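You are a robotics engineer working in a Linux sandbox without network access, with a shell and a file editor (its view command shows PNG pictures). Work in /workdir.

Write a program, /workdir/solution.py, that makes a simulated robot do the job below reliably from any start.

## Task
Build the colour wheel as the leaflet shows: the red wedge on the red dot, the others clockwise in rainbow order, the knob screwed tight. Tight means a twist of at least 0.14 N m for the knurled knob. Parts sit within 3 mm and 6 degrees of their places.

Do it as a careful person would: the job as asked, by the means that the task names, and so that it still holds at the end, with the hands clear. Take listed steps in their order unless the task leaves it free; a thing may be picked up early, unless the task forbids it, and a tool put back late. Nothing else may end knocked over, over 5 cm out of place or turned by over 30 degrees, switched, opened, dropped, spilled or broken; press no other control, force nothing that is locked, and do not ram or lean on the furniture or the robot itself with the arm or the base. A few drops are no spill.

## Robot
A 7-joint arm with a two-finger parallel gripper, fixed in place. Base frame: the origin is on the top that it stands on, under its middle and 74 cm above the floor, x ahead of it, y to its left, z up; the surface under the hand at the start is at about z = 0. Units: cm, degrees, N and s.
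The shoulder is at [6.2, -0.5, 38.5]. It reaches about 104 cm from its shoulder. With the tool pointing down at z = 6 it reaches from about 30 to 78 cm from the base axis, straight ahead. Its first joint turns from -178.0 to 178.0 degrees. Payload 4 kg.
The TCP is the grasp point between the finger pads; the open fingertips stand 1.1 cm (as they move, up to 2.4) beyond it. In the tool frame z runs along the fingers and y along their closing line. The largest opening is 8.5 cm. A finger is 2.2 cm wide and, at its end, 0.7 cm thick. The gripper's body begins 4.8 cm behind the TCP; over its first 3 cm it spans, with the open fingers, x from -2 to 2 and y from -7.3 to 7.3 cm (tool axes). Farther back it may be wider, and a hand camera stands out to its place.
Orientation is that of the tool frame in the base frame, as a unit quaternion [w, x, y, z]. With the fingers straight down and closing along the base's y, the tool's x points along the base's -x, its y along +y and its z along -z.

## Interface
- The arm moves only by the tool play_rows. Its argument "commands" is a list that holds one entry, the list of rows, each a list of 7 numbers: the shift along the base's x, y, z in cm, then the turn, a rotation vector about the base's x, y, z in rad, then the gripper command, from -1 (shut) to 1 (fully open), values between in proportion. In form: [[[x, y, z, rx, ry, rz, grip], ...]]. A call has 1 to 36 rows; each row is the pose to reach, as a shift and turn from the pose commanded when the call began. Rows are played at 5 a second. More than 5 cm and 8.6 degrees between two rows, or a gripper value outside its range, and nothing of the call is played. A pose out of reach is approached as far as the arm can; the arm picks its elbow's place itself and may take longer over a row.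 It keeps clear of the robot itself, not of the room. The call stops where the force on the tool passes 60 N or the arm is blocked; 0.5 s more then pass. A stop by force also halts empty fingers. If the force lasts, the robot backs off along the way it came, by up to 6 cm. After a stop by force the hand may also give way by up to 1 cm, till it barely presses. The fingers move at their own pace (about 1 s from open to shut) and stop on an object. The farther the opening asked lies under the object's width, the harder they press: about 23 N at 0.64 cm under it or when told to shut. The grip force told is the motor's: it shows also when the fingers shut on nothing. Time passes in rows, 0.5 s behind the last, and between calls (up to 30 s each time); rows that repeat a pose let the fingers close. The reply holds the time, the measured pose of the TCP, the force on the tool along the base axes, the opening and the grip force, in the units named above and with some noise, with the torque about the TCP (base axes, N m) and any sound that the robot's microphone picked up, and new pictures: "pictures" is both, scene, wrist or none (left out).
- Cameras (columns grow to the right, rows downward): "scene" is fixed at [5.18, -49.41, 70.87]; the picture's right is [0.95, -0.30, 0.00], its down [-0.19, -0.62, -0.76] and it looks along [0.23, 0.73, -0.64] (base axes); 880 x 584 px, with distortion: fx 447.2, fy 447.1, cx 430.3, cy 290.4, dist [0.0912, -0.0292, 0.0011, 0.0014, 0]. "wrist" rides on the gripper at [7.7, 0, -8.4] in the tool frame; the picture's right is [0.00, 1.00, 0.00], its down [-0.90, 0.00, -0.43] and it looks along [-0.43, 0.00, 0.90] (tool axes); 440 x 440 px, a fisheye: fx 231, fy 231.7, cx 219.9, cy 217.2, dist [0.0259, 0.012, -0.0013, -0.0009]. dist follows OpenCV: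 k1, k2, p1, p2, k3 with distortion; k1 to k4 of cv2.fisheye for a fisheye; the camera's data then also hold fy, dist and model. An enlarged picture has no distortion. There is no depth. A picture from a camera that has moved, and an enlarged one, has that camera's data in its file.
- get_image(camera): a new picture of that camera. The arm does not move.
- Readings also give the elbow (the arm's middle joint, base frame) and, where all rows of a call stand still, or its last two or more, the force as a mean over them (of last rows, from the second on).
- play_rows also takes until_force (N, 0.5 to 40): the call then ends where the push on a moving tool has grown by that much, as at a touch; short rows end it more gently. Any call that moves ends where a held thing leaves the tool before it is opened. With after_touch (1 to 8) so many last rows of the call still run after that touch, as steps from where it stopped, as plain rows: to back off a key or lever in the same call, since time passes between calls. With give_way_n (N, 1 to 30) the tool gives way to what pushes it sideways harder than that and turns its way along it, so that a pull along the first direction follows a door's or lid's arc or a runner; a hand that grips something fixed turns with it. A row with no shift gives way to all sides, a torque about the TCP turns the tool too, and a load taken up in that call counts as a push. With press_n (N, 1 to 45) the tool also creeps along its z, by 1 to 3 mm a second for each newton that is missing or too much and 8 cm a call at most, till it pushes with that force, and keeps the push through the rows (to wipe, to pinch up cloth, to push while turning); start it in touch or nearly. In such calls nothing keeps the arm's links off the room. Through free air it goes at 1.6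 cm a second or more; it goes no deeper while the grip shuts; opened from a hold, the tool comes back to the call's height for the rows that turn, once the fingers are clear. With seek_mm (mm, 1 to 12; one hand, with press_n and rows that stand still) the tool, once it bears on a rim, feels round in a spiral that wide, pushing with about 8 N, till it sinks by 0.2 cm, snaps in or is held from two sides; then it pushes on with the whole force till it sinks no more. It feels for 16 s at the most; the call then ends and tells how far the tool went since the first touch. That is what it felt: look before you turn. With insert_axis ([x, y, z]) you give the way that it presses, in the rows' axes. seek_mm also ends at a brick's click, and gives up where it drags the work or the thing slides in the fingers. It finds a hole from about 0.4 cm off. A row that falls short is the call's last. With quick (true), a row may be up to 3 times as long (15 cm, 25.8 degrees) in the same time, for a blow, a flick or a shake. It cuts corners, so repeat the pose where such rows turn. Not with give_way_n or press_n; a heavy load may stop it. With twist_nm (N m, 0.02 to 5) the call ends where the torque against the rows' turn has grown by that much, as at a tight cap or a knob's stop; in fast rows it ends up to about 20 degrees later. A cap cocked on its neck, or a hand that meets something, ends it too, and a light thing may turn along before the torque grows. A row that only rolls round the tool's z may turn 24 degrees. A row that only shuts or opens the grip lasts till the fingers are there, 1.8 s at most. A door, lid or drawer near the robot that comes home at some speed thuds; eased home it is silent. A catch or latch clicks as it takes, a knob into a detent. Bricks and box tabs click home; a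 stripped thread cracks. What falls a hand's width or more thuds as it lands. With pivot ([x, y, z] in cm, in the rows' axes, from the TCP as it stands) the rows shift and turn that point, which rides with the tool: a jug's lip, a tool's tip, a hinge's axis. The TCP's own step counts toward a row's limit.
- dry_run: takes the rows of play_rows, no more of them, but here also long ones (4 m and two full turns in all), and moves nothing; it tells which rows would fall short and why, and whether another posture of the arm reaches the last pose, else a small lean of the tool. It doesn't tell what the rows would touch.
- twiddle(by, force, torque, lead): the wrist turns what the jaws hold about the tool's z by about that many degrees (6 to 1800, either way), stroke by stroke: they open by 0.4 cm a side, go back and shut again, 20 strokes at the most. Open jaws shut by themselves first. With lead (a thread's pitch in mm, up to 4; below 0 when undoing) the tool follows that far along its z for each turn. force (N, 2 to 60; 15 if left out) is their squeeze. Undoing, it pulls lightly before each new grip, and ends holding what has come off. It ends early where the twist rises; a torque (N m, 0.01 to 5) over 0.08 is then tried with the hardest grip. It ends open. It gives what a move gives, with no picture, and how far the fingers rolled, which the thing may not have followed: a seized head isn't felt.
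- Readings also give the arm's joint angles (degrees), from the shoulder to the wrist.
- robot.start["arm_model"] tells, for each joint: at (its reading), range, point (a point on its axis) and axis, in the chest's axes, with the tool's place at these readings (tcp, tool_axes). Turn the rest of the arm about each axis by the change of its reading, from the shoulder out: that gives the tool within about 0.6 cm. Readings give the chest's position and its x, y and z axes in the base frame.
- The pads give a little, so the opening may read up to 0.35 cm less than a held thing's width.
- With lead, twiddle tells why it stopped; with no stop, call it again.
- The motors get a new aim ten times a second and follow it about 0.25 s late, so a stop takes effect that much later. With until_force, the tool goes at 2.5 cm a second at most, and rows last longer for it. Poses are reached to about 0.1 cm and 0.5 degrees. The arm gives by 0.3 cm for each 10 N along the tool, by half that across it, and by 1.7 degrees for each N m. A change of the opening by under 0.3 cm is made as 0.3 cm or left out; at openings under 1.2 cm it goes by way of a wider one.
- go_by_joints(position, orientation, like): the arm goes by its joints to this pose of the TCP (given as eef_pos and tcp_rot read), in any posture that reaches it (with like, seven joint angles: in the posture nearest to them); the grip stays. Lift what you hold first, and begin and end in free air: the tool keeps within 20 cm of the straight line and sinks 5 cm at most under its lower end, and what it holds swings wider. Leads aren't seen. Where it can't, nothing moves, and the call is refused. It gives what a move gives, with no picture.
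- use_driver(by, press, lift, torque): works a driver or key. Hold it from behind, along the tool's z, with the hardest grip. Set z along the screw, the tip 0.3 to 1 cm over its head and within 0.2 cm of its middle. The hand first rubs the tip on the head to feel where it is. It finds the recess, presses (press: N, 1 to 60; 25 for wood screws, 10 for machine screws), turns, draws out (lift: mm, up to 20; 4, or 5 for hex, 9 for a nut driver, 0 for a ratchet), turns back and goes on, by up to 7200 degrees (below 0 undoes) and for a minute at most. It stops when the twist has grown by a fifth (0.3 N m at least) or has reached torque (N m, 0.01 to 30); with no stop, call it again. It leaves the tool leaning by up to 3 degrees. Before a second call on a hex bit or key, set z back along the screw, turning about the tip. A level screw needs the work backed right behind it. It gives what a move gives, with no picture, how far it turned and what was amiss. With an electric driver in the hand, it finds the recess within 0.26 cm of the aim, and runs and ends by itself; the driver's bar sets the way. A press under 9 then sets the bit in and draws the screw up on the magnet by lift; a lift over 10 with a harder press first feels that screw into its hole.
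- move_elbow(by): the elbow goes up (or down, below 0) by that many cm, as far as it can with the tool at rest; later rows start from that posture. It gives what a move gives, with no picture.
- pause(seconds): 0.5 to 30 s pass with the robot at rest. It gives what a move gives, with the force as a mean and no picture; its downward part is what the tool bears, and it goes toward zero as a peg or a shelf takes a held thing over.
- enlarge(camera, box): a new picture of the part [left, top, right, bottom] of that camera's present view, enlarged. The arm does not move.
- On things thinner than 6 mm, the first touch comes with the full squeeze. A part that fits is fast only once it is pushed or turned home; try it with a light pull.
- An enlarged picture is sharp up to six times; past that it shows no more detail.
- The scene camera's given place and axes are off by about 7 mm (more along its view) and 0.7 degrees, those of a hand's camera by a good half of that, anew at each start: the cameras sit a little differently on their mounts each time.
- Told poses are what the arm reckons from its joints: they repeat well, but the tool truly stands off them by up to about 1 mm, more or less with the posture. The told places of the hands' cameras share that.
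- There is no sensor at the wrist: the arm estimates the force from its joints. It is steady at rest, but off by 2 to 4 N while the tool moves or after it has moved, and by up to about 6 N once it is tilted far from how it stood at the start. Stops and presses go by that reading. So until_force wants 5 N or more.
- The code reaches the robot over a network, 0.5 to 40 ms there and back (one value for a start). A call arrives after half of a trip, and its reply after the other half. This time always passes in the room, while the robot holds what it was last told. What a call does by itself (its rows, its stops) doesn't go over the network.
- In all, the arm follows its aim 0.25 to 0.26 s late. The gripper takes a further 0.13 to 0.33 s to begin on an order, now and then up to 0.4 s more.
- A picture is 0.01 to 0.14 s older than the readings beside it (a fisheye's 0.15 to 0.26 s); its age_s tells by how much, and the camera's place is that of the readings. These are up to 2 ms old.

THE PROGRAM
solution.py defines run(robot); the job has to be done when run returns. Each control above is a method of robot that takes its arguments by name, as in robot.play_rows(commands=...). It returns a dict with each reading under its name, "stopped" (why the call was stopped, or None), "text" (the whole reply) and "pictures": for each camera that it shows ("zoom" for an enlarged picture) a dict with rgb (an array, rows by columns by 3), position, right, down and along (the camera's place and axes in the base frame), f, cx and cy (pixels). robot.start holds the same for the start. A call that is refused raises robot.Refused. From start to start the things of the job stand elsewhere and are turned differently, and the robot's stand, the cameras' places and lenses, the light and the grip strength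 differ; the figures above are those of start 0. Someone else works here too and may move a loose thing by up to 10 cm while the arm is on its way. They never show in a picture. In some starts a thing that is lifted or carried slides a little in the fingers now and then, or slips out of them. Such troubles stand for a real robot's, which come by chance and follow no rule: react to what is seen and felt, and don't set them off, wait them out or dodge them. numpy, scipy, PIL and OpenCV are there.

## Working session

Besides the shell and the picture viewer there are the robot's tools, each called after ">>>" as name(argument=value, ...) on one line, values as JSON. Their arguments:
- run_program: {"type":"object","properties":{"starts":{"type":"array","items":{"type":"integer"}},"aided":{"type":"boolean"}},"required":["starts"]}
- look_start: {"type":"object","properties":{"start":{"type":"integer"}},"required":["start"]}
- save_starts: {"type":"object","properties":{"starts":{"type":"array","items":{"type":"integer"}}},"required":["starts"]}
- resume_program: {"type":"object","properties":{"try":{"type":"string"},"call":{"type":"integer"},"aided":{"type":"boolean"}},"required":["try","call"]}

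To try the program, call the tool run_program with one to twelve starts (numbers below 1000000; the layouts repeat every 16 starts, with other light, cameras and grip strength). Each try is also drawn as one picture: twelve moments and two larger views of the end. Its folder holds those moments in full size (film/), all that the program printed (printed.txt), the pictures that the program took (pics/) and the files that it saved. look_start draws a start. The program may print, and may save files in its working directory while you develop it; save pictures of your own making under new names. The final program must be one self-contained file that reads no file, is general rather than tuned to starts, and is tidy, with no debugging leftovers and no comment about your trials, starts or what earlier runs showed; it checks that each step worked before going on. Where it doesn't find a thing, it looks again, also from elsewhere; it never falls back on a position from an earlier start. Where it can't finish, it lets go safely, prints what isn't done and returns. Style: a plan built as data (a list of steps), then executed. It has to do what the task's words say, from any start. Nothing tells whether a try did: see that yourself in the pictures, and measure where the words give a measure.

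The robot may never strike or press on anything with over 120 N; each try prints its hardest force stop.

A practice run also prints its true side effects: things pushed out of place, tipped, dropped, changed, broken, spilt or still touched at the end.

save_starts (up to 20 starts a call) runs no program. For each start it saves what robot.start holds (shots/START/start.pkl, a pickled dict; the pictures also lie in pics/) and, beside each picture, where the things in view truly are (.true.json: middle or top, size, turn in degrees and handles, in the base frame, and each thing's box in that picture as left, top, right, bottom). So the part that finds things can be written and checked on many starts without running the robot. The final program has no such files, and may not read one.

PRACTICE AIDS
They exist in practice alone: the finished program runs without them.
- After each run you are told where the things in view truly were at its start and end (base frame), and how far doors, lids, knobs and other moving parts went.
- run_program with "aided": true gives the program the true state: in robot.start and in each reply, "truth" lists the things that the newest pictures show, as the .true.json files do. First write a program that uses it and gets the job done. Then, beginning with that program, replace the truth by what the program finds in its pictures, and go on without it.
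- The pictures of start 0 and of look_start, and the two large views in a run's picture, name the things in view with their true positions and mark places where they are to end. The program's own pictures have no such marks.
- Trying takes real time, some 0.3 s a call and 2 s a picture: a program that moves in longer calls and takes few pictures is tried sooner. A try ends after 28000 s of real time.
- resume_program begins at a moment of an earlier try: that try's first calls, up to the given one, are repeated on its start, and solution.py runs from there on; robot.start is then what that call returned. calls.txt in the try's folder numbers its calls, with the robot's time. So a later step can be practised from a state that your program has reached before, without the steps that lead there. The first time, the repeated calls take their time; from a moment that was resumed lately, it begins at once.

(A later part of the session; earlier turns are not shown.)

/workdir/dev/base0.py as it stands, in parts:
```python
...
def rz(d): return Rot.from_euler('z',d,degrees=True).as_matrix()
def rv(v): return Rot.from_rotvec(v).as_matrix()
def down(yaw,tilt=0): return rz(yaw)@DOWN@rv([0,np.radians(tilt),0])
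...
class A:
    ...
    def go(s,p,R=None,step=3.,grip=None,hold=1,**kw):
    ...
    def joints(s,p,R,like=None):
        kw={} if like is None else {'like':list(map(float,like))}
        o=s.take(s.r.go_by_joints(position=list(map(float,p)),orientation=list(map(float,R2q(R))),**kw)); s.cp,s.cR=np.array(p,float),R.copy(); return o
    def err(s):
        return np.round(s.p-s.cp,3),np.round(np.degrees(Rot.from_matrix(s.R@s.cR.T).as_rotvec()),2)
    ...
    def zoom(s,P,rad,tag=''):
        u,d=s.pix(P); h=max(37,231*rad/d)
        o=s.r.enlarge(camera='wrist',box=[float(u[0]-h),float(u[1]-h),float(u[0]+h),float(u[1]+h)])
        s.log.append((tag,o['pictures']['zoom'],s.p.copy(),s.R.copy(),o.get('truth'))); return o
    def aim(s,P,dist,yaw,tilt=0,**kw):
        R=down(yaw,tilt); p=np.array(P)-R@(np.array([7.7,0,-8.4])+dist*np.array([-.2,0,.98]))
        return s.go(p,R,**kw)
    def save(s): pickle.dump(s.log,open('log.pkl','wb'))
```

View /workdir/pics/m.png

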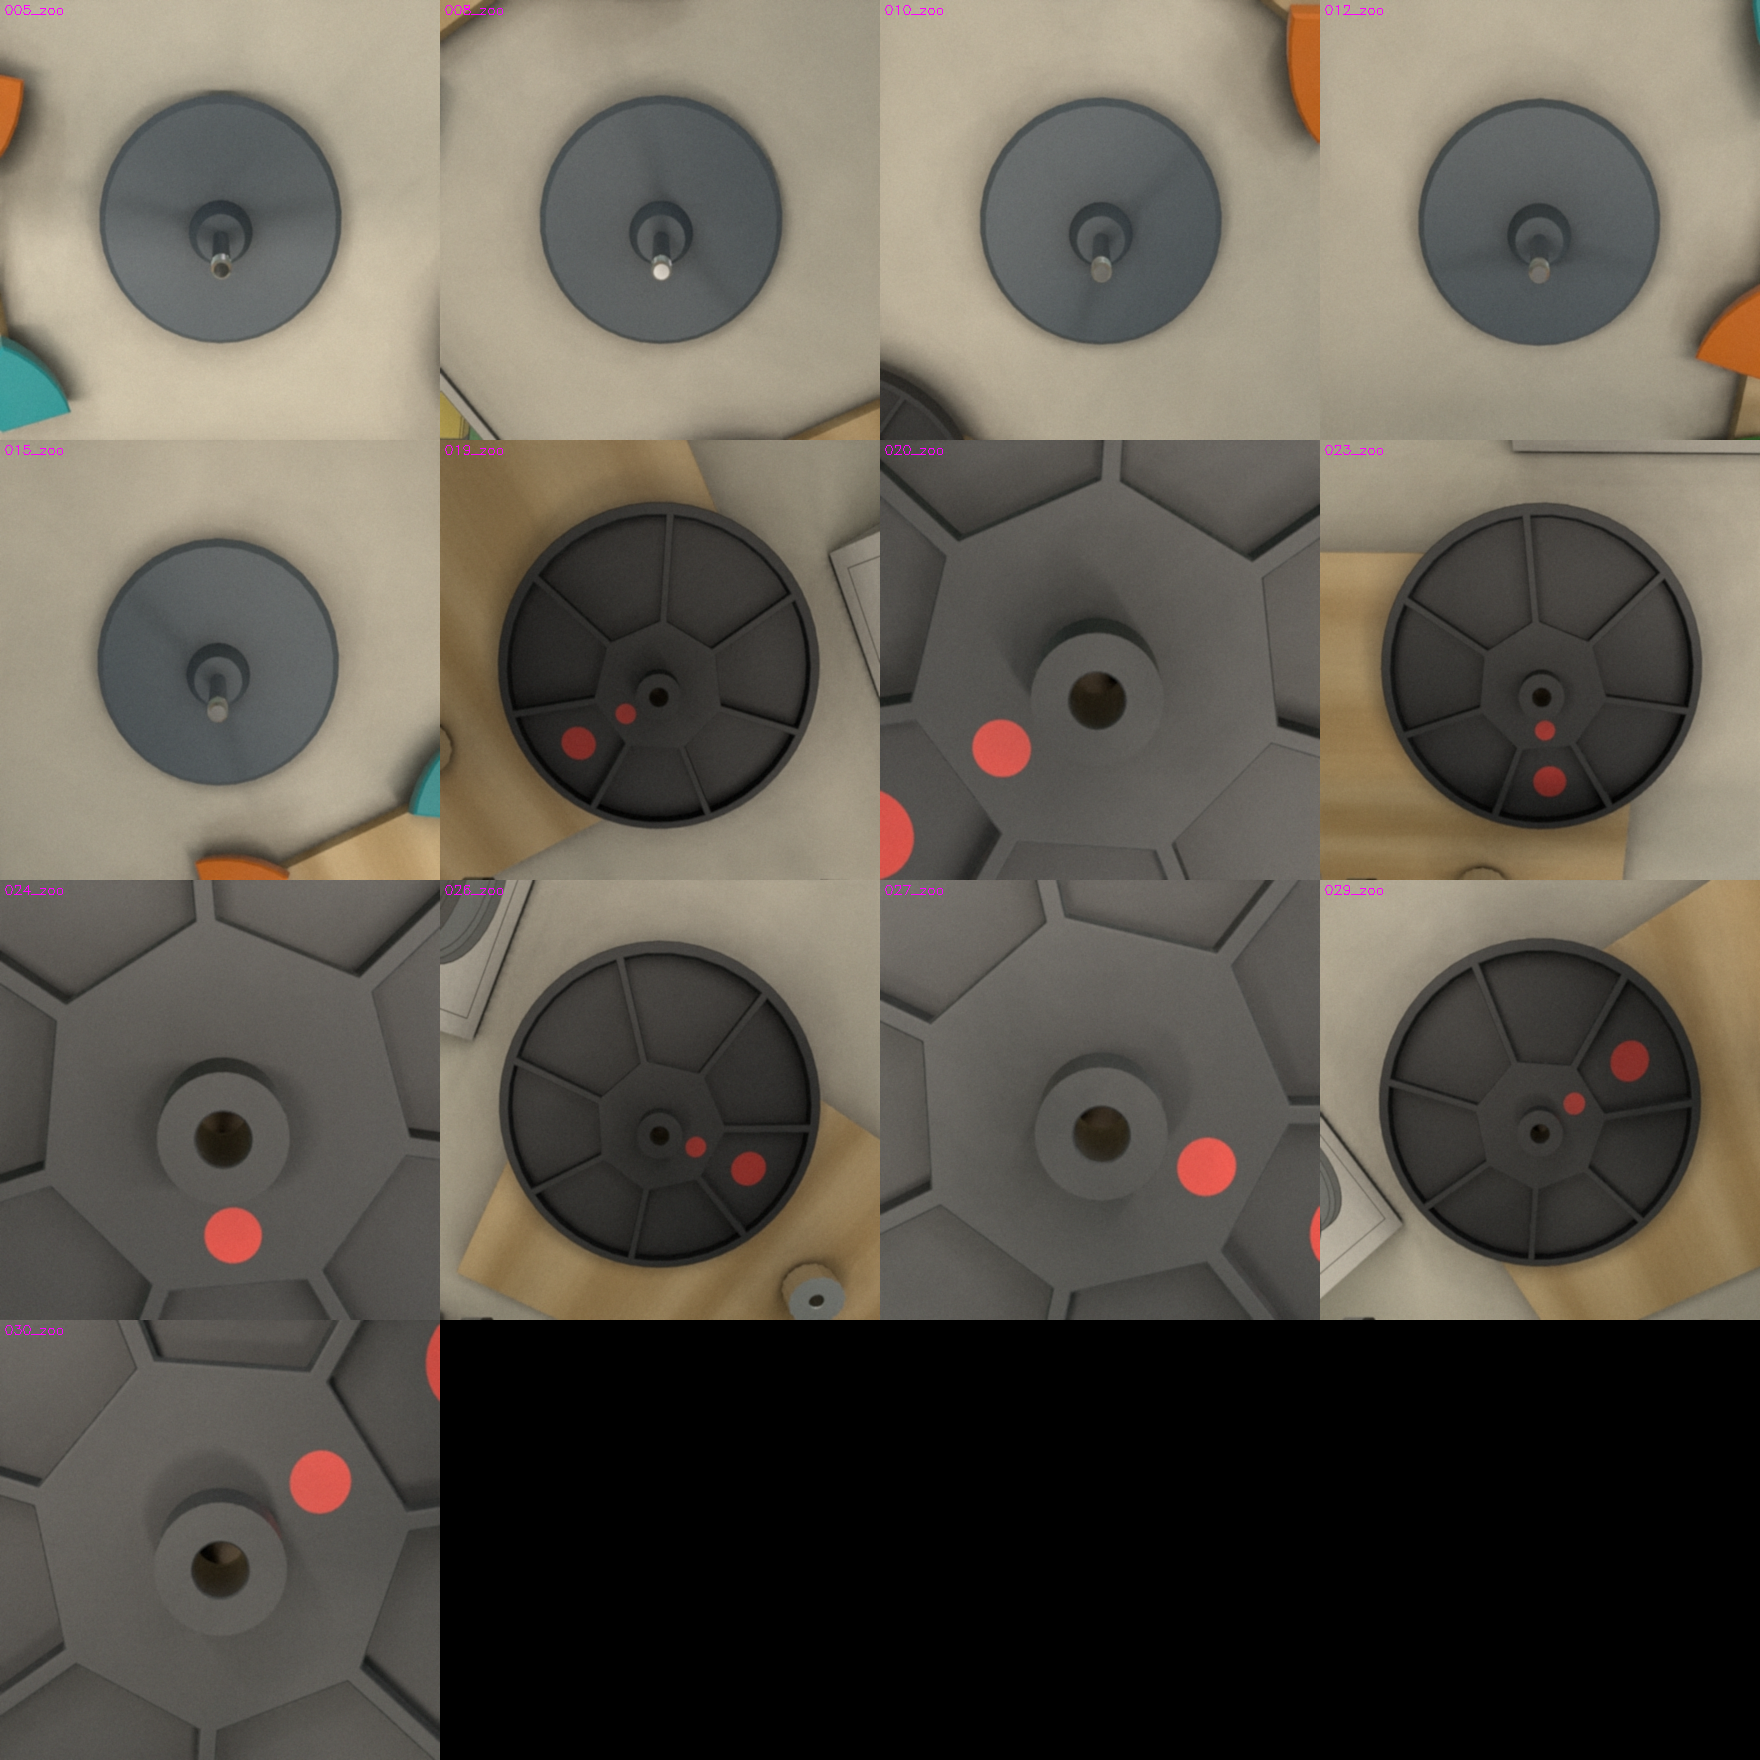

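```bash
cd /workdir; cat > dev/cam.py <<'E'
import numpy as np, cv2, pickle, json
def load(s): return pickle.load(open(f'/workdir/shots/{s}/start.pkl','rb'))
def proj(c,P):
    P=np.atleast_2d(P)-np.array(c['position']); X=np.stack([P@np.array(c[k]) for k in('right','down','along')],-1)
    K=np.array([[c['f'],0,c['cx']],[0,c.get('fy',c['f']),c['cy']],[0,0,1.]])
    if c.get('model')=='fisheye':
        r=np.hypot(X[:,0],X[:,1]); th=np.arctan2(r,X[:,2]); k=c['dist']
        td=th*(1+k[0]*th**2+k[1]*th**4+k[2]*th**6+k[3]*th**8); return X[:,:2]/r[:,None]*td[:,None]*[K[0,0],K[1,1]]+K[:2,2]
    return cv2.projectPoints(X,np.zeros(3),np.zeros(3),K,np.array(c.get('dist',np.zeros(5)),float))[0][:,0]
def ray(c,u):
    K=np.array([[c['f'],0,c['cx']],[0,c.get('fy',c['f']),c['cy']],[0,0,1.]]); u=np.array(u,float).reshape(-1,1,2)
    if c.get('model')=='fisheye': n=cv2.fisheye.undistortPoints(u,K,np.array(c['dist'],float))[:,0]
    else: n=cv2.undistortPoints(u,K,np.array(c.get('dist',np.zeros(5)),float))[:,0]
    d=n[:,:1]*np.array(c['right'])+n[:,1:]*np.array(c['down'])+np.array(c['along']); return d/np.linalg.norm(d,axis=1)[:,None]
def onz(c,u,z):
    d=ray(c,u); return np.array(c['position'])+d*((z-c['position'][2])/d[:,2])[:,None]
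def tri(obs):
    A=np.zeros((3,3)); b=np.zeros(3)
    for c,u in obs:
        d=ray(c,u)[0]; M=np.eye(3)-np.outer(d,d); A+=M; b+=M@np.array(c['position'])
    return np.linalg.solve(A,b)
E
cat > dev/t1.py <<'E'
from cam import *
c0=load(0)['pictures']['scene']; c1=load(1)['pictures']['scene']
for z in (6,8,10):
    print(z,onz(c0,[(253,322),(372,312),(402,455),(257,497)],z).round(1).tolist(), onz(c1,[(173,432),(305,465),(385,335)],z).round(1).tolist())
I=[]
for s in (1,3,5,7,9,13):
    c=load(s)['pictures']['scene']; im=c['rgb'].copy()
    for z in (7,10):
        P=np.array([[-19,-10,z],[13,-10,z],[13,10,z],[-19,10,z],[-19,-10,z]],float)
        P=np.concatenate([np.linspace(P[i],P[i+1],10) for i in range(4)])
        cv2.polylines(im,[proj(c,P).astype(np.int32)],False,(255,0,0) if z==10 else (0,255,0),1)
    u=proj(c,[0,0,8])[0].astype(int); im=np.pad(im,((300,300),(300,300),(0,0)))[u[1]+130:u[1]+470,u[0]+100:u[0]+500]; I.append(im)
cv2.imwrite('../pics/m.png',np.vstack([np.hstack(I[:3]),np.hstack(I[3:])])[:,:,::-1])
E
cd dev; python3 t1.py
```

```text
6 [[-9.7, 25.2, 6.0], [14.1, 20.9, 6.0], [12.0, -12.5, 6.0], [-9.2, -12.3, 6.0]] [[-14.3, -8.6, 6.0], [9.8, -9.6, 6.0], [7.7, 28.8, 6.0]]
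8 [[-9.3, 22.9, 8.0], [13.8, 18.7, 8.0], [11.8, -13.7, 8.0], [-8.8, -13.5, 8.0]] [[-12.1, -10.2, 8.0], [11.1, -11.2, 8.0], [9.0, 25.6, 8.0]]
10 [[-8.8, 20.6, 10.0], [13.5, 16.5, 10.0], [11.6, -14.8, 10.0], [-8.4, -14.6, 10.0]] [[-9.9, -11.9, 10.0], [12.3, -12.8, 10.0], [10.3, 22.4, 10.0]]
```

View /workdir/pics/m.png

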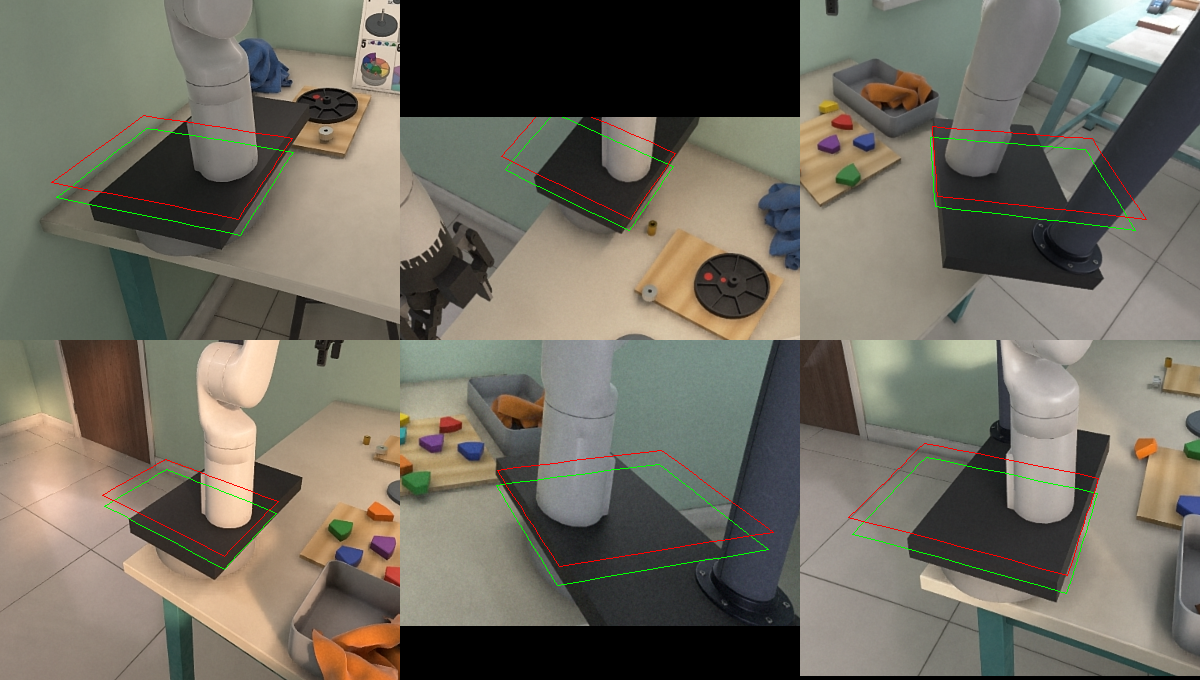

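```bash
cd /workdir/dev; cat > room.py <<'E'
from cam import *
ROOM={0:(35.9,-9.3,-135),1:(61.2,31.9,0),2:(31.9,-61.2,-90),3:(31.9,-61.2,-90),4:(35.9,-9.3,-135),5:(35.9,-9.3,-135),6:(35.9,-9.3,-135),7:(31.9,18.8,-90),8:(18.8,-31.9,180),9:(18.8,-31.9,180),10:(13.8,-31.9,180),11:(31.9,18.8,-90),12:(35.9,-9.3,-135),13:(31.9,23.8,-90),14:(31.9,18.8,-90),15:(35.9,-9.3,-135)}
def r2b(s,P):
    x,y,a=ROOM[s%16]; a=np.radians(a); R=np.array([[np.cos(a),-np.sin(a),0],[np.sin(a),np.cos(a),0],[0,0,1]]); return np.array(P,float)@R.T+[x,y,0]
def b2r(s,P):
    x,y,a=ROOM[s%16]; a=np.radians(a); R=np.array([[np.cos(a),-np.sin(a),0],[np.sin(a),np.cos(a),0],[0,0,1]]); return (np.array(P,float)-[x,y,0])@R
def truth(s):
    T={}
    for c in('scene','wrist'):
        for t in json.load(open(f'/workdir/shots/{s}/pics/000_{c}.true.json'))['things']: T[t['name']]=t
    return T
E
cat > t1.py <<'E'
from room import *
k=1/0.9773/ (663/880)
# points on the lower front edge of the cabinet, in scene pixels
obs={1:[(340,64),(850,58)],9:[(10,124),(530,116)],15:[(290,45),(620,88)],6:[((277)*k,(1466-1290)*k),(610*k,(1424-1290)*k)],11:[((1345-1078)*k,10*k),((1372-1078)*k,420*k)]}
for s,us in obs.items():
    c=load(s)['pictures']['scene']
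    for u in us:
        o=b2r(s,c['position']); d=b2r(s,np.array(c['position'])+ray(c,u)[0])-o
        print(s,o.round(1),[ (o+d*(y-o[1])/d[1]).round(1).tolist() for y in (10,15,20)])
for s in range(16):
    T=truth(s); print(s,'base',b2r(s,[6,0,0])[:2].round(0),{n.split()[-1]:b2r(s,t['centre'])[:2].round(0).tolist() for n,t in T.items() if 'wedge' not in n})
I=[]
for s in (1,3,5,7,9,13):
    c=load(s)['pictures']['scene']; im=c['rgb'].copy()
    for z in (6.5,10):
        P=np.array([[-9.5,-13.5,z],[12.3,-13.5,z],[12.3,20,z],[-9.5,20,z],[-9.5,-13.5,z]],float)
        P=np.concatenate([np.linspace(P[i],P[i+1],10) for i in range(4)])
        cv2.polylines(im,[proj(c,P).astype(np.int32)],False,(255,0,0) if z==10 else (0,255,0),1)
    a=np.linspace(0,6.3,30)
    for z in (10,25): cv2.polylines(im,[proj(c,np.c_[-5+3.5*np.cos(a),15.5+3.5*np.sin(a),a*0+z]).astype(np.int32)],False,(255,255,0),1)
    u=proj(c,[0,0,8])[0].astype(int); im=np.pad(im,((300,300),(300,300),(0,0)))[u[1]+130:u[1]+470,u[0]+100:u[0]+500]; I.append(im)
cv2.imwrite('../pics/m.png',np.vstack([np.hstack(I[:3]),np.hstack(I[3:])])[:,:,::-1])
E
python3 t1.py
```

```text
1 [-21.4 -81.2  55.1] [[-65.6, 10.0, 62.1], [-68.0, 15.0, 62.5], [-70.4, 20.0, 62.9]]
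1 [-21.4 -81.2  55.1] [[21.2, 10.0, 60.1], [23.6, 15.0, 60.3], [25.9, 20.0, 60.6]]
9 [-21.  -81.1  55.2] [[-71.3, 10.0, 59.0], [-74.1, 15.0, 59.2], [-76.8, 20.0, 59.4]]
9 [-21.  -81.1  55.2] [[20.6, 10.0, 62.8], [22.9, 15.0, 63.2], [25.1, 20.0, 63.6]]
15 [-32.3 -51.2  70.8] [[-79.5, 10.0, 60.8], [-83.4, 15.0, 60.0], [-87.3, 20.0, 59.2]]
15 [-32.3 -51.2  70.8] [[-27.1, 10.0, 58.3], [-26.7, 15.0, 57.3], [-26.3, 20.0, 56.2]]
6 [50.   7.1 70.9] [[32.5, 10.0, 61.5], [2.1, 15.0, 45.2], [-28.4, 20.0, 28.8]]
6 [50.   7.1 70.9] [[48.4, 10.0, 70.0], [45.5, 15.0, 68.3], [42.6, 20.0, 66.7]]
11 [-46.    8.1  70.6] [[-14.1, 10.0, 45.3], [68.3, 15.0, -20.2], [150.7, 20.0, -85.8]]
11 [-46.    8.1  70.6] [[-51.7, 10.0, 51.2], [-66.4, 15.0, 0.7], [-81.2, 20.0, -49.7]]
0 base [ 15. -28.] {'stand': [-28.0, -10.0], 'bush': [-63.0, -12.0], 'wheel': [-50.0, 3.0], 'knob': [-42.0, -12.0], 'board': [-50.0, -1.0]}
1 base [-55. -32.] {'stand': [-24.0, 4.0], 'bush': [-64.0, -9.0], 'wheel': [-50.0, 4.0], 'knob': [-46.0, -9.0], 'board': [-50.0, 0.0], 'leaflet': [-26.0, 27.0]}
2 base [-61. -26.] {'stand': [-24.0, 1.0], 'bush': [-55.0, -15.0], 'wheel': [-46.0, 7.0], 'knob': [-49.0, -5.0]}
3 base [-61. -26.] {'stand': [-27.0, -4.0], 'bush': [-58.0, -17.0], 'wheel': [-52.0, 5.0], 'knob': [-42.0, -9.0]}
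4 base [ 15. -28.] {'stand': [-24.0, -10.0], 'bush': [-62.0, -7.0], 'wheel': [-48.0, 6.0], 'knob': [-47.0, -14.0], 'leaflet': [-26.0, 27.0], 'board': [-50.0, -0.0]}
5 base [ 15. -28.] {'stand': [-27.0, -10.0], 'bush': [-56.0, -16.0], 'wheel': [-48.0, 4.0], 'knob': [-49.0, -12.0], 'tub': [24.0, 8.0], 'cloth': [27.0, 6.0]}
6 base [ 15. -28.] {'stand': [-25.0, -5.0], 'bush': [-55.0, -12.0], 'wheel': [-54.0, 1.0], 'knob': [-42.0, -12.0]}
7 base [ 19. -26.] {'stand': [-27.0, 1.0], 'bush': [-51.0, -18.0], 'wheel': [-50.0, 4.0], 'knob': [-44.0, -12.0]}
8 base [ 13. -32.] {'stand': [-26.0, 2.0], 'bush': [-60.0, -14.0], 'wheel': [-54.0, 3.0], 'knob': [-43.0, -12.0]}
9 base [ 13. -32.] {'stand': [-25.0, -6.0], 'bush': [-59.0, -17.0], 'wheel': [-55.0, 6.0], 'knob': [-49.0, -11.0], 'leaflet': [-26.0, 27.0]}
10 base [  8. -32.] {'stand': [-26.0, -6.0], 'bush': [-50.0, -16.0], 'wheel': [-53.0, 4.0], 'knob': [-49.0, -11.0], 'board': [-50.0, -0.0]}
11 base [ 19. -26.] {'stand': [-25.0, -10.0], 'bush': [-62.0, -14.0], 'wheel': [-44.0, 5.0], 'knob': [-45.0, -14.0]}
12 base [ 15. -28.] {'stand': [-27.0, -1.0], 'bush': [-55.0, -15.0], 'wheel': [-46.0, 6.0], 'knob': [-42.0, -12.0], 'leaflet': [-25.0, 26.0], 'board': [-50.0, -0.0]}
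13 base [ 24. -26.] {'stand': [-26.0, 0.0], 'bush': [-57.0, -13.0], 'wheel': [-50.0, 4.0], 'knob': [-44.0, -15.0], 'leaflet': [-28.0, 26.0], 'board': [-50.0, 0.0]}
14 base [ 19. -26.] {'stand': [-26.0, 2.0], 'bush': [-61.0, -14.0], 'wheel': [-54.0, -0.0], 'knob': [-46.0, -12.0]}
15 base [ 15. -28.] {'stand': [-26.0, -1.0], 'bush': [-64.0, -9.0], 'wheel': [-50.0, 4.0], 'knob': [-47.0, -11.0]}
```

View /workdir/pics/m.png

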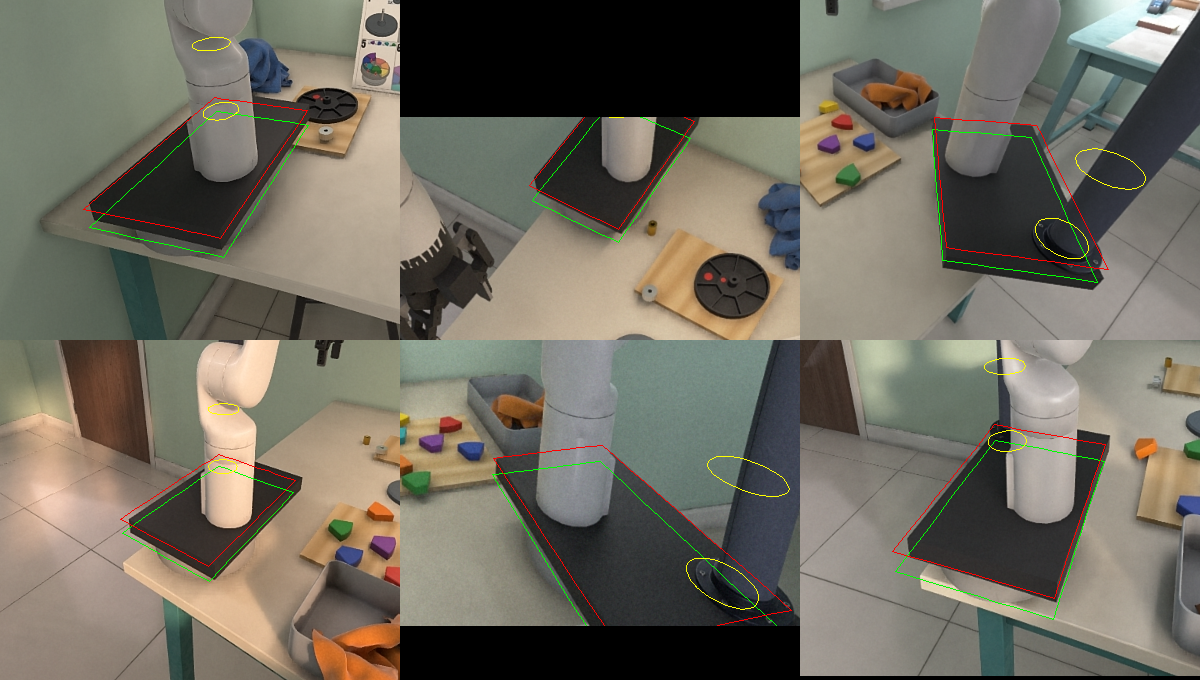

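```bash
cd /workdir; cat dev/base0.py > solution.py; cat >> solution.py <<'E'
def szoom(a,P,rad,tag):
    c=a.r.start['pictures']['scene']; X=np.array([c[k]@(np.array(P)-c['position']) for k in('right','down','along')])
    n=X[:2]/X[2]; u=np.array([c['cx'],c['cy']])+c['f']*n*(1+.09*n@n); h=max(48,c['f']*rad/X[2])
    o=a.r.enlarge(camera='scene',box=[float(u[0]-1.5*h),float(u[1]-h),float(u[0]+1.5*h),float(u[1]+h)])
    a.log.append((tag,o['pictures']['zoom'],a.p.copy(),a.R.copy(),a.o['grip_width']))
def run(robot):
    a=A(robot)
    T={t['name']:t for t in robot.start['truth']}
    c=robot.start['pictures']['scene']
    szoom(a,T['spindle stand']['centre'],5,'s_stand')
    szoom(a,T['pocket wheel']['centre'],5,'s_wheel')
    szoom(a,T['green wedge']['centre'],5,'s_green')
    P=np.array([40,-5,33.])
    B=Rot.from_euler('x',-17,degrees=True).as_matrix()
    a.go([40,15,36],down(60))
    a.go(P,B@down(90))
    M=P+B@[0,0,9]
    for g in (1,.35,-.5):
        a.go(P,grip=g,hold=6); print(a.o['grip_width'],a.o['joint angles'])
        szoom(a,M,15,'front%.1f'%g)
        a.log.append(('w%.1f'%g,robot.get_image(camera='wrist')['pictures']['wrist'],a.p.copy(),a.R.copy(),a.o['grip_width']))
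    a.go(P,B@down(180)); szoom(a,M,15,'side')
    a.go(P,B@down(270),grip=1,hold=4); szoom(a,M,15,'back')
    for g in (.75,.5,.25,0,-.25,-.5,-.75,-1):
        a.go(P,grip=g,hold=6); print(g,a.o['grip_width'],a.o['finger_force'])
    a.go(P,grip=1,hold=6)
    a.go([45,15,22],down(180))
    G=T['green wedge']['centre']
    for yaw,tilt,d in ((180,0,16),(270,0,16),(90,0,16),(180,25,16),(180,-25,20)):
        a.aim(G,d,yaw,tilt); print(a.p,a.o['joint angles']); a.zoom(G,4,'green')
    a.go([40,20,22],down(180))
    K=T['knurled knob']['centre']
    a.go([28,26,18],down(200))
    for yaw,tilt,d in ((220,25,18),(180,20,18)):
        a.aim(K,d,yaw,tilt); print(a.p,a.o['joint angles']); a.zoom(K,2.5,'knob')
    a.save()
E
```

```text
(no output)
```

>>> run_program(starts=[1], aided=true)

```text
start 1: the program crashed; ended at 54 s after 42 calls; force stops 0; side effects: none; picture: runs/006_start1/film.png
truly, at the start (base frame, cm): spindle stand middle [37.2, 35.7, 4.6], turned -134.0 degrees; brass bush middle [-2.8, 23.0, 1.3], turned 22.0 degrees; pocket wheel middle [11.2, 35.9, 2.5], turned 50.0 degrees; red wedge middle [68.7, 36.4, 2.2], turned 8.0 degrees; orange wedge middle [51.9, 29.7, 2.2], turned -34.0 degrees; yellow wedge middle [57.0, 43.2, 2.2], turned -53.0 degrees; green wedge middle [57.9, 20.0, 2.2], turned 178.0 degrees; teal wedge middle [69.8, 43.3, 2.2], turned -4.0 degrees; blue wedge middle [68.7, 27.4, 2.2], turned -9.0 degrees; purple wedge middle [61.2, 31.9, 2.2], turned 3.0 degrees; knurled knob middle [15.2, 23.1, 2.2], turned 0.0 degrees; wheel board middle [11.2, 31.9, 0.6], turned 0.0 degrees; colour wheel leaflet middle [35.2, 58.5, 13.3], turned 0.0 degrees
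truly, at the end (base frame, cm): spindle stand middle [37.2, 35.7, 4.6], turned -134.0 degrees; pocket wheel middle [11.2, 35.9, 2.5], turned 50.0 degrees; red wedge middle [68.7, 36.4, 2.2], turned 8.0 degrees; orange wedge middle [51.9, 29.7, 2.2], turned -34.0 degrees; yellow wedge middle [57.0, 43.2, 2.2], turned -53.0 degrees; green wedge middle [57.9, 20.0, 2.2], turned 178.0 degrees; teal wedge middle [69.8, 43.3, 2.2], turned -4.0 degrees; blue wedge middle [68.7, 27.4, 2.2], turned -9.0 degrees; purple wedge middle [61.2, 31.9, 2.2], turned 3.0 degrees; knurled knob middle [15.2, 23.1, 2.2], turned 0.0 degrees; wedge board middle [61.2, 32.0, 0.6], turned 0.0 degrees; rag tub middle [84.9, 39.9, 3.5], turned 0.0 degrees; polishing cloth middle [88.6, 37.9, 3.4], its own corners [[77.2, 36.3, 0.5], [86.0, 41.8, 0.5], [95.3, 45.2, -3.2], [86.9, 29.3, 1.0]], 18% lying open; colour wheel leaflet middle [35.2, 58.5, 13.3], turned 0.0 degrees
[-0.4, -2.1, -0.7]
wrist_torque: [0.27, 0.01, -0.16]
grip_width: 8.53
finger_force: 0.1
joint angles: [-7.5, 89.8, -90.9, 78.5, 90.1, 90.6, 175.5]
elbow: [47.61, -6.6, 39.21]
out of reach, approached as far as the arm can: row 1 (row 1: joint 7 at its end (1 is at the shoulder); short by 1.5 cm and 8.0 degrees)
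joints allow a turn about the tool's z of: [350.0, 0.0]
chest position: [0.01, 0.01, 38.47]
chest axes: [[1.0, 0.0, 0.0], [0.0, 1.0, 0.0], [0.0, 0.0, 1.0]]
STOP None t: 52.9
eef_pos: [57.76, 23.12, 9.43]
tcp_rot: [0.003, -0.548, 0.836, 0.002]
wrist_force: [0.8, -1.4, -2.2]
wrist_torque: [0.2, 0.32, -0.12]
grip_width: 8.53
finger_force: 0.1
joint angles: [-7.7, 89.8, -90.9, 78.8, 90.0, 90.5, 175.4]
elbow: [47.5, -6.81, 39.32]
out of reach, approached as far as the arm can: row 1 (row 1: joint 7 at its end (1 is at the shoulder); short by 1.8 cm and 8.0 degrees)
joints allow a turn about the tool's z of: [350.0, 0.0]
chest position: [0.01, 0.01, 38.47]
chest axes: [[1.0, 0.0, 0.0], [0.0, 1.0, 0.0], [0.0, 0.0, 1.0]]
STOP None t: 53.7
eef_pos: [56.17, 22.97, 9.48]
tcp_rot: [0.01, -0.58, 0.815, -0.009]
wrist_force: [0.9, -1.5, -0.4]
wrist_torque: [0.23, 0.27, -0.25]
grip_width: 8.53
finger_force: 0.0
joint angles: [-8.2, 92.4, -94.7, 83.8, 94.4, 94.3, 175.6]
elbow: [47.49, -7.21, 37.39]
out of reach, approached as far as the arm can: row 1 (row 1: joint 7 at its end (1 is at the shoulder); short by 0.8 cm and 3.0 degrees)
joints allow a turn about the tool's z of: [350.0, 0.0]
chest position: [0.01, 0.01, 38.47]
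chest axes: [[1.0, 0.0, 0.0], [0.0, 1.0, 0.0], [0.0, 0.0, 1.0]]
[56.17 22.97  9.48] [-8.2, 92.4, -94.7, 83.8, 94.4, 94.3, 175.6]
Traceback (most recent call last):
  File "solution.py", line 80, in run
    a.aim(K,d,yaw,tilt); print(a.p,a.o['joint angles']); a.zoom(K,2.5,'knob')
                                                         ~~~~~~^^^^^^^^^^^^^^
  File "solution.py", line 40, in zoom
    o=s.r.enlarge(camera='wrist',box=[float(u[0]-h),float(u[1]-h),float(u[0]+h),float(u[1]+h)])
Refused: 486.9057012071022 is not a number from 0 to 440
```

```bash
cd /workdir; grep -v -E "^(STOP|eef|tcp|wrist|grip_w|finger|joint|elbow|out of|chest)" runs/006_start1/printed.txt | head -20; ls runs/006_start1/pics | grep png | tr '\n' ' '; cat > dev/t2.py <<'E'
from cam import *
import glob
fs=sorted(glob.glob('../runs/006_start1/pics/*zoom.json'))
from scipy.spatial.transform import Rotation as Rot
from base0 import down
P=np.array([40,-5,33.]); B=Rot.from_euler('x',-17,degrees=True).as_matrix()
out=[]
for f,yaw,ax in zip(fs[3:8],(90,90,90,180,270),(1,1,1,0,1)):
    c=json.load(open(f)); im=cv2.imread(f.replace('json','png')); R=B@down(yaw)
    s=22; u,v=np.meshgrid(np.arange(-11*s,11*s)/s,np.arange(-24*s,4*s)/s)
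    X=P+u[...,None]*R[:,ax]+v[...,None]*R[:,2]; m=proj(c,X.reshape(-1,3)).reshape(*u.shape,2).astype(np.float32)
    r=cv2.remap(im,m[...,0],m[...,1],cv2.INTER_CUBIC); r=(255*(r/255.)**.6).astype(np.uint8)
    for k in range(-10,11,2):
        for j in range(-24,4,2): cv2.circle(r,((k+11)*s,(j+24)*s),2 if (k==0 or j==0) else 1,(0,0,255),-1)
    out.append(r)
cv2.imwrite('../pics/m.png',np.hstack([out[0],out[1],out[2],out[3]]))
E
cd dev; python3 t2.py
```

```text
8.53 [-33.5, 67.8, -116.6, 107.9, 59.9, 117.3, 175.5]
5.71 [-33.6, 67.8, -116.4, 108.3, 60.0, 117.5, 175.5]
2.12 [-34.2, 67.9, -116.6, 108.7, 60.0, 117.5, 175.6]
0.75 7.43 0.0
0.5 6.45 0.0
0.25 5.31 0.0
0 4.24 0.0
-0.25 3.23 0.0
-0.5 2.12 0.1
-0.75 1.05 0.1
-1 0.0 31.3
[53.37 20.    9.44] [2.3, 56.6, -35.0, 91.2, 41.0, 45.9, -54.5]
[57.87 15.41  9.45] [-10.3, 66.2, -53.1, 84.5, 58.2, 59.8, 32.8]
[57.8  23.28  9.4 ] [-7.5, 89.9, -91.0, 78.4, 90.0, 90.6, 175.5]
[57.83 23.27  9.44] [-7.4, 89.8, -90.9, 78.5, 90.1, 90.6, 175.5]
[57.83 23.27  9.44] [-7.5, 89.8, -90.9, 78.5, 90.0, 90.6, 175.5]
[56.17 22.97  9.48] [-8.2, 92.4, -94.7, 83.8, 94.4, 94.3, 175.6]
Traceback (most recent call last):
000_scene.png 000_wrist.png 001_zoom.png 002_zoom.png 003_zoom.png 008_zoom.png 009_wrist.png 011_zoom.png 012_wrist.png 014_zoom.png 015_wrist.png 017_zoom.png 020_zoom.png 036_zoom.png 038_zoom.png 041_zoom.png 043_zoom.png 045_zoom.png 
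```

View /workdir/pics/m.png

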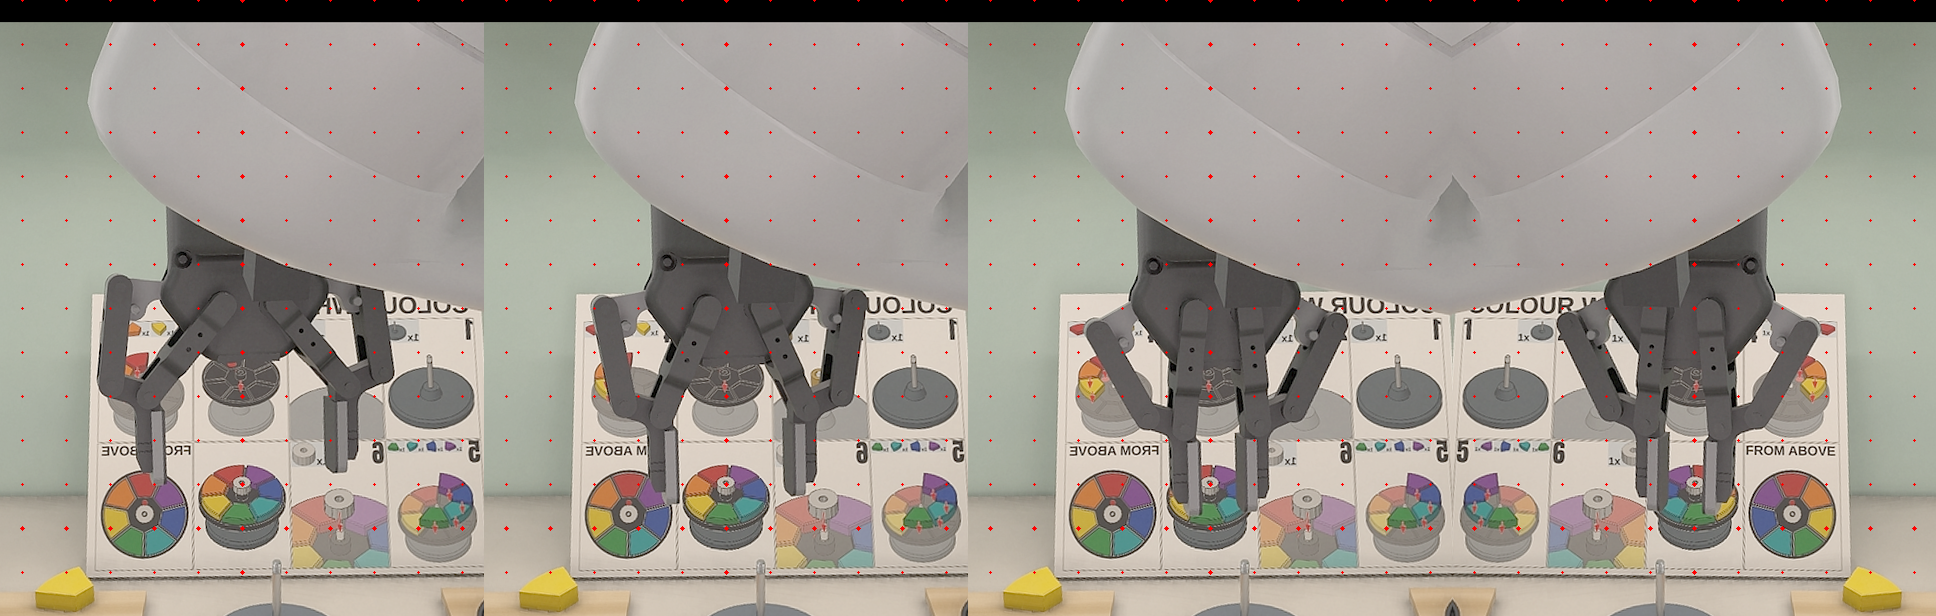

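```bash
cd /workdir; cat >> dev/base0.py <<'E'
L1,L2,L3=42.08,31.43,30.96
def ik(p,R,j3=0.):
    W=np.array(p,float)-L3*R[:,2]-[6,0,38.5]; c=(W@W-L1*L1-L2*L2)/(2*L1*L2)
    if abs(c)>1: return None
    j4=np.arccos(c); t=np.radians(j3)
    w=np.array([L2*np.sin(j4)*np.cos(t),-L2*np.sin(j4)*np.sin(t),L1+L2*c])
    x=np.sqrt(W[0]**2+W[1]**2-w[1]**2); j2=np.arctan2(x,W[2])-np.arctan2(w[0],w[2]); j1=np.arctan2(W[1],W[0])-np.arctan2(w[1],x)
    F=Rot.from_euler('ZYZ',[j1,j2,-t]).as_matrix()@rv([0,j4,0])
    a,b,g=Rot.from_matrix(F.T@R@rz(180)).as_euler('ZYZ')
    if abs(a)>np.pi/2: a,b,g=a+np.pi,-b,g+np.pi
    return (np.degrees([j1,j2,t,j4,-a,b,-g])+180)%360-180
def jump(a,p,R,j3=0):
    q=ik(p,R,j3); t=a.o['t']; o=a.joints(p,R,q); print('jump',round(o['t']-t,1),q.round(0),o['joint angles'],a.err(),o['stopped']); return o
def jaim(a,P,dist,yaw,tilt=0):
    R=down(yaw,tilt); p=np.array(P)-R@(np.array([7.7,0,-8.4])+dist*np.array([-.2,0,.98])); return jump(a,p,R)
def szoom(a,P,rad,tag):
    c=a.r.start['pictures']['scene']; X=np.array([c[k]@(np.array(P)-c['position']) for k in('right','down','along')])
    n=X[:2]/X[2]; u=np.array([c['cx'],c['cy']])+c['f']*n*(1+.09*n@n); h=max(48,c['f']*rad/X[2])
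    o=a.r.enlarge(camera='scene',box=[float(u[0]-1.5*h),float(u[1]-h),float(u[0]+1.5*h),float(u[1]+h)])
    a.log.append((tag,o['pictures']['zoom'],a.p.copy(),a.R.copy(),a.o['grip_width']))
E
cat dev/base0.py > solution.py; cat >> solution.py <<'E'
def run(robot):
    a=A(robot)
    T={t['name']:t for t in robot.start['truth']}
    P=np.array([40,-5,33.])
    B=Rot.from_euler('x',-17,degrees=True).as_matrix()
    jump(a,[40,15,36],down(270))
    jump(a,P,B@down(270))
    M=P+B@[0,0,10]
    for g in (1,.35,-.5):
        a.go(P,grip=g,hold=6); print(a.o['grip_width'],a.o['joint angles'])
        szoom(a,M,15,'front%.1f'%g)
    jump(a,P,B@down(180)); szoom(a,M,15,'side')
    jump(a,P,B@down(90)); szoom(a,M,15,'back')
    a.go(P,grip=1,hold=6)
    jump(a,[45,15,22],down(180))
    G=T['green wedge']['centre']
    for yaw,tilt,d in ((180,0,16),(270,0,16),(90,0,16),(180,25,18),(180,-25,20)):
        jaim(a,G,d,yaw,tilt); a.zoom(G,4,'green')
    jump(a,[40,20,22],down(180))
    K=T['knurled knob']['centre']
    jump(a,[28,26,18],down(200))
    for yaw,tilt,d in ((220,-25,18),(180,-10,18)):
        jaim(a,K,d,yaw,tilt); a.zoom(K,2.5,'knob')
    a.save()
E
python3 -c "
import sys; sys.path.insert(0,'dev')
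from base0 import *
print(down(180,25)[:,2], down(180,25)[:,0]); print(ik([21.04,31.17,36.8],down(0)), ik([54.22,3.34,28.67],down(0),80.5))"
```

```text
[ 4.22618262e-01 -5.17558102e-17 -9.06307787e-01] [ 9.06307787e-01 -1.10990693e-16  4.22618262e-01]
[ 64.24198255   7.83966779   0.         105.44983312   0.
  66.7104991  115.75801745] [  43.85125763   53.34810149   80.5          89.47516252  -52.91365497
   82.70718224 -139.97831589]
```

```bash
cd /workdir; sed -i 's/((220,-25,18),(180,-10,18))/((220,-25,21),(180,-10,21))/' solution.py
```

```text
(no output)
```

>>> run_program(starts=[1], aided=true)

```text
start 1: the program ran to its end; ended at 71 s after 30 calls; force stops 0; side effects: none; picture: runs/007_start1/film.png
truly, at the start (base frame, cm): spindle stand middle [37.2, 35.7, 4.6], turned -134.0 degrees; brass bush middle [-2.8, 23.0, 1.3], turned 22.0 degrees; pocket wheel middle [11.2, 35.9, 2.5], turned 50.0 degrees; red wedge middle [68.7, 36.4, 2.2], turned 8.0 degrees; orange wedge middle [51.9, 29.7, 2.2], turned -34.0 degrees; yellow wedge middle [57.0, 43.2, 2.2], turned -53.0 degrees; green wedge middle [57.9, 20.0, 2.2], turned 178.0 degrees; teal wedge middle [69.8, 43.3, 2.2], turned -4.0 degrees; blue wedge middle [68.7, 27.4, 2.2], turned -9.0 degrees; purple wedge middle [61.2, 31.9, 2.2], turned 3.0 degrees; knurled knob middle [15.2, 23.1, 2.2], turned 0.0 degrees; wheel board middle [11.2, 31.9, 0.6], turned 0.0 degrees; colour wheel leaflet middle [35.2, 58.5, 13.3], turned 0.0 degrees
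truly, at the end (base frame, cm): spindle stand middle [37.2, 35.7, 4.6], turned -134.0 degrees; brass bush middle [-2.8, 23.0, 1.3], turned 22.0 degrees; pocket wheel middle [11.2, 35.9, 2.5], turned 50.0 degrees; red wedge middle [68.7, 36.4, 2.2], turned 8.0 degrees; orange wedge middle [51.9, 29.7, 2.2], turned -34.0 degrees; yellow wedge middle [57.0, 43.2, 2.2], turned -53.0 degrees; green wedge middle [57.9, 20.0, 2.2], turned 178.0 degrees; teal wedge middle [69.8, 43.3, 2.2], turned -4.0 degrees; blue wedge middle [68.7, 27.4, 2.2], turned -9.0 degrees; purple wedge middle [61.2, 31.9, 2.2], turned 3.0 degrees; knurled knob middle [15.2, 23.1, 2.2], turned 0.0 degrees; wheel board middle [11.2, 31.9, 0.6], turned 0.0 degrees; blue t-shirt middle [-13.6, 43.8, 3.5], its own corners (two of the hem, then the upper outer ends) [[-14.1, 35.8, 0.2], [-15.9, 43.4, 0.1], [-3.8, 45.5, 0.1], [-20.9, 37.8, 0.3]], the middle of its top edge [-8.3, 53.1, 0.2], 17% lying open; colour wheel leaflet middle [35.2, 58.5, 13.3], turned 0.0 degrees
jump 3.2 [ 24.  12.   0. 102.   0.  66.  66.] [22.8, 11.7, -0.6, 102.1, -0.1, 66.3, 66.6] (array([ 0.05, -0.06, -0.01]), array([0.08, 0.24, 0.  ])) None
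jump 1.8 [  7.  11.   0. 112.  20.  60.  73.] [7.6, 10.8, 1.3, 112.3, 19.2, 60.2, 73.8] (array([-0.01,  0.01, -0.03]), array([0.17, 0.09, 0.07])) None
8.53 [7.6, 10.9, 1.3, 112.3, 19.2, 60.3, 73.7]
5.71 [7.6, 10.9, 1.3, 112.3, 19.2, 60.3, 73.7]
2.12 [7.6, 10.9, 1.3, 112.3, 19.2, 60.3, 73.7]
jump 5.3 [  7.  11.   0. 112.  20.  60. -17.] [8.5, 11.0, 2.2, 112.2, 19.1, 60.3, -16.2] (array([ 0.04,  0.04, -0.03]), array([-0.14,  0.24,  0.08])) None
jump 5.2 [   7.   11.    0.  112.   20.   60. -107.] [9.5, 10.7, 3.6, 112.4, 18.7, 59.9, -105.8] (array([ 0.02,  0.01, -0.02]), array([ 0.17, -0.07,  0.09])) None
jump 5.0 [ 21.  28.   0. 108.   0.  44. -21.] [20.7, 28.3, -0.3, 107.6, 0.3, 44.2, -21.1] (array([0.03, 0.  , 0.01]), array([-0.11,  0.  ,  0.11])) None
jump 1.7 [ 23.  50.   0.  92.   0.  37. -23.] [22.9, 50.3, 0.2, 92.1, -0.1, 37.6, -22.6] (array([ 0.  ,  0.03, -0.04]), array([-0.11,  0.11,  0.11])) None
jump 5.5 [17. 53.  0. 86.  0. 41. 73.] [15.5, 52.6, -1.6, 86.2, 2.0, 41.2, 72.0] (array([-0.04, -0.05,  0.01]), array([0., 0., 0.])) None
jump 10.1 [  25.   56.    0.   78.    0.   46. -115.] [26.5, 55.6, 2.6, 78.2, -2.8, 46.2, -113.0] (array([ 0.06, -0.04,  0.05]), array([-0.08, -0.08,  0.16])) None
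jump 7.5 [ 33.  46.   0. 122. -56. -16.  25.] [33.8, 46.2, 1.7, 121.6, -53.3, -15.1, 21.9] (array([-0.019, -0.01 , -0.042]), array([-0.14, -0.07,  0.09])) None
jump 6.2 [ 17.  71.   0.  39.  -7.  94. -16.] [16.7, 70.6, 0.3, 38.8, -7.2, 94.6, -15.6] (array([ 0.04 , -0.02 ,  0.046]), array([-0.  , -0.04,  0.  ])) None
jump 4.0 [ 30.  26.   0. 112.   0.  42. -30.] [30.4, 26.0, 0.3, 112.1, -0.3, 42.0, -29.7] (array([-0.01, -0.01, -0.04]), array([0.  , 0.11, 0.23])) None
jump 1.5 [ 50.  26.   0. 124.   0.  30. -30.] [49.8, 26.1, -0.1, 124.2, 0.7, 29.7, -30.4] (array([-0.03,  0.02, -0.02]), array([-0.21, -0.15,  0.04])) None
jump 1.7 [ 58.  38.   0. 118. -10.  48.  -9.] [57.0, 38.5, -0.8, 117.5, -9.0, 48.6, -10.2] (array([0.017, 0.05 , 0.002]), array([-0.21,  0.01,  0.17])) None
jump 2.2 [ 60.  27.   0. 139. -26.  20. -35.] [60.3, 27.3, 0.5, 139.4, -26.2, 20.2, -34.8] (array([ 0.022, -0.06 , -0.013]), array([-0.  , -0.13,  0.  ])) None
```

```bash
cd /workdir/dev; cat > t2.py <<'E'
from cam import *
L=pickle.load(open('../runs/007_start1/log.pkl','rb'))
out=[]
for (tag,c,P,R,w),ax in zip(L[:4],(1,1,1,0)):
    im=c['rgb'][:,:,::-1]
    s=22; u,v=np.meshgrid(np.arange(-11*s,11*s)/s,np.arange(-24*s,4*s)/s)
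    X=P+u[...,None]*R[:,ax]+v[...,None]*R[:,2]; m=proj(c,X.reshape(-1,3)).reshape(*u.shape,2).astype(np.float32)
    r=cv2.remap(im,m[...,0],m[...,1],cv2.INTER_CUBIC); r=(255*(r/255.)**.6).astype(np.uint8)
    for k in range(-10,11,2):
        for j in range(-24,4,2): cv2.circle(r,((k+11)*s,(j+24)*s),2 if (k==0 or j==0) else 1,(0,0,255),-1)
    out.append(r)
cv2.imwrite('../pics/m.png',np.hstack(out))
I=[l[1]['rgb'][:,:,::-1] for l in L[5:]]
for k in (1,2): I.append(cv2.resize(cv2.imread(f'../runs/006_start1/pics/00{k}_zoom.png')[:,150:730],(440,440),interpolation=cv2.INTER_AREA))
I.append(cv2.imread('../runs/006_start1/pics/012_wrist.png'))
cv2.imwrite('../pics/m2.png',np.vstack([np.hstack(I[:5]),np.hstack(I[5:])]))
E
python3 t2.py
```

```text
(no output)
```

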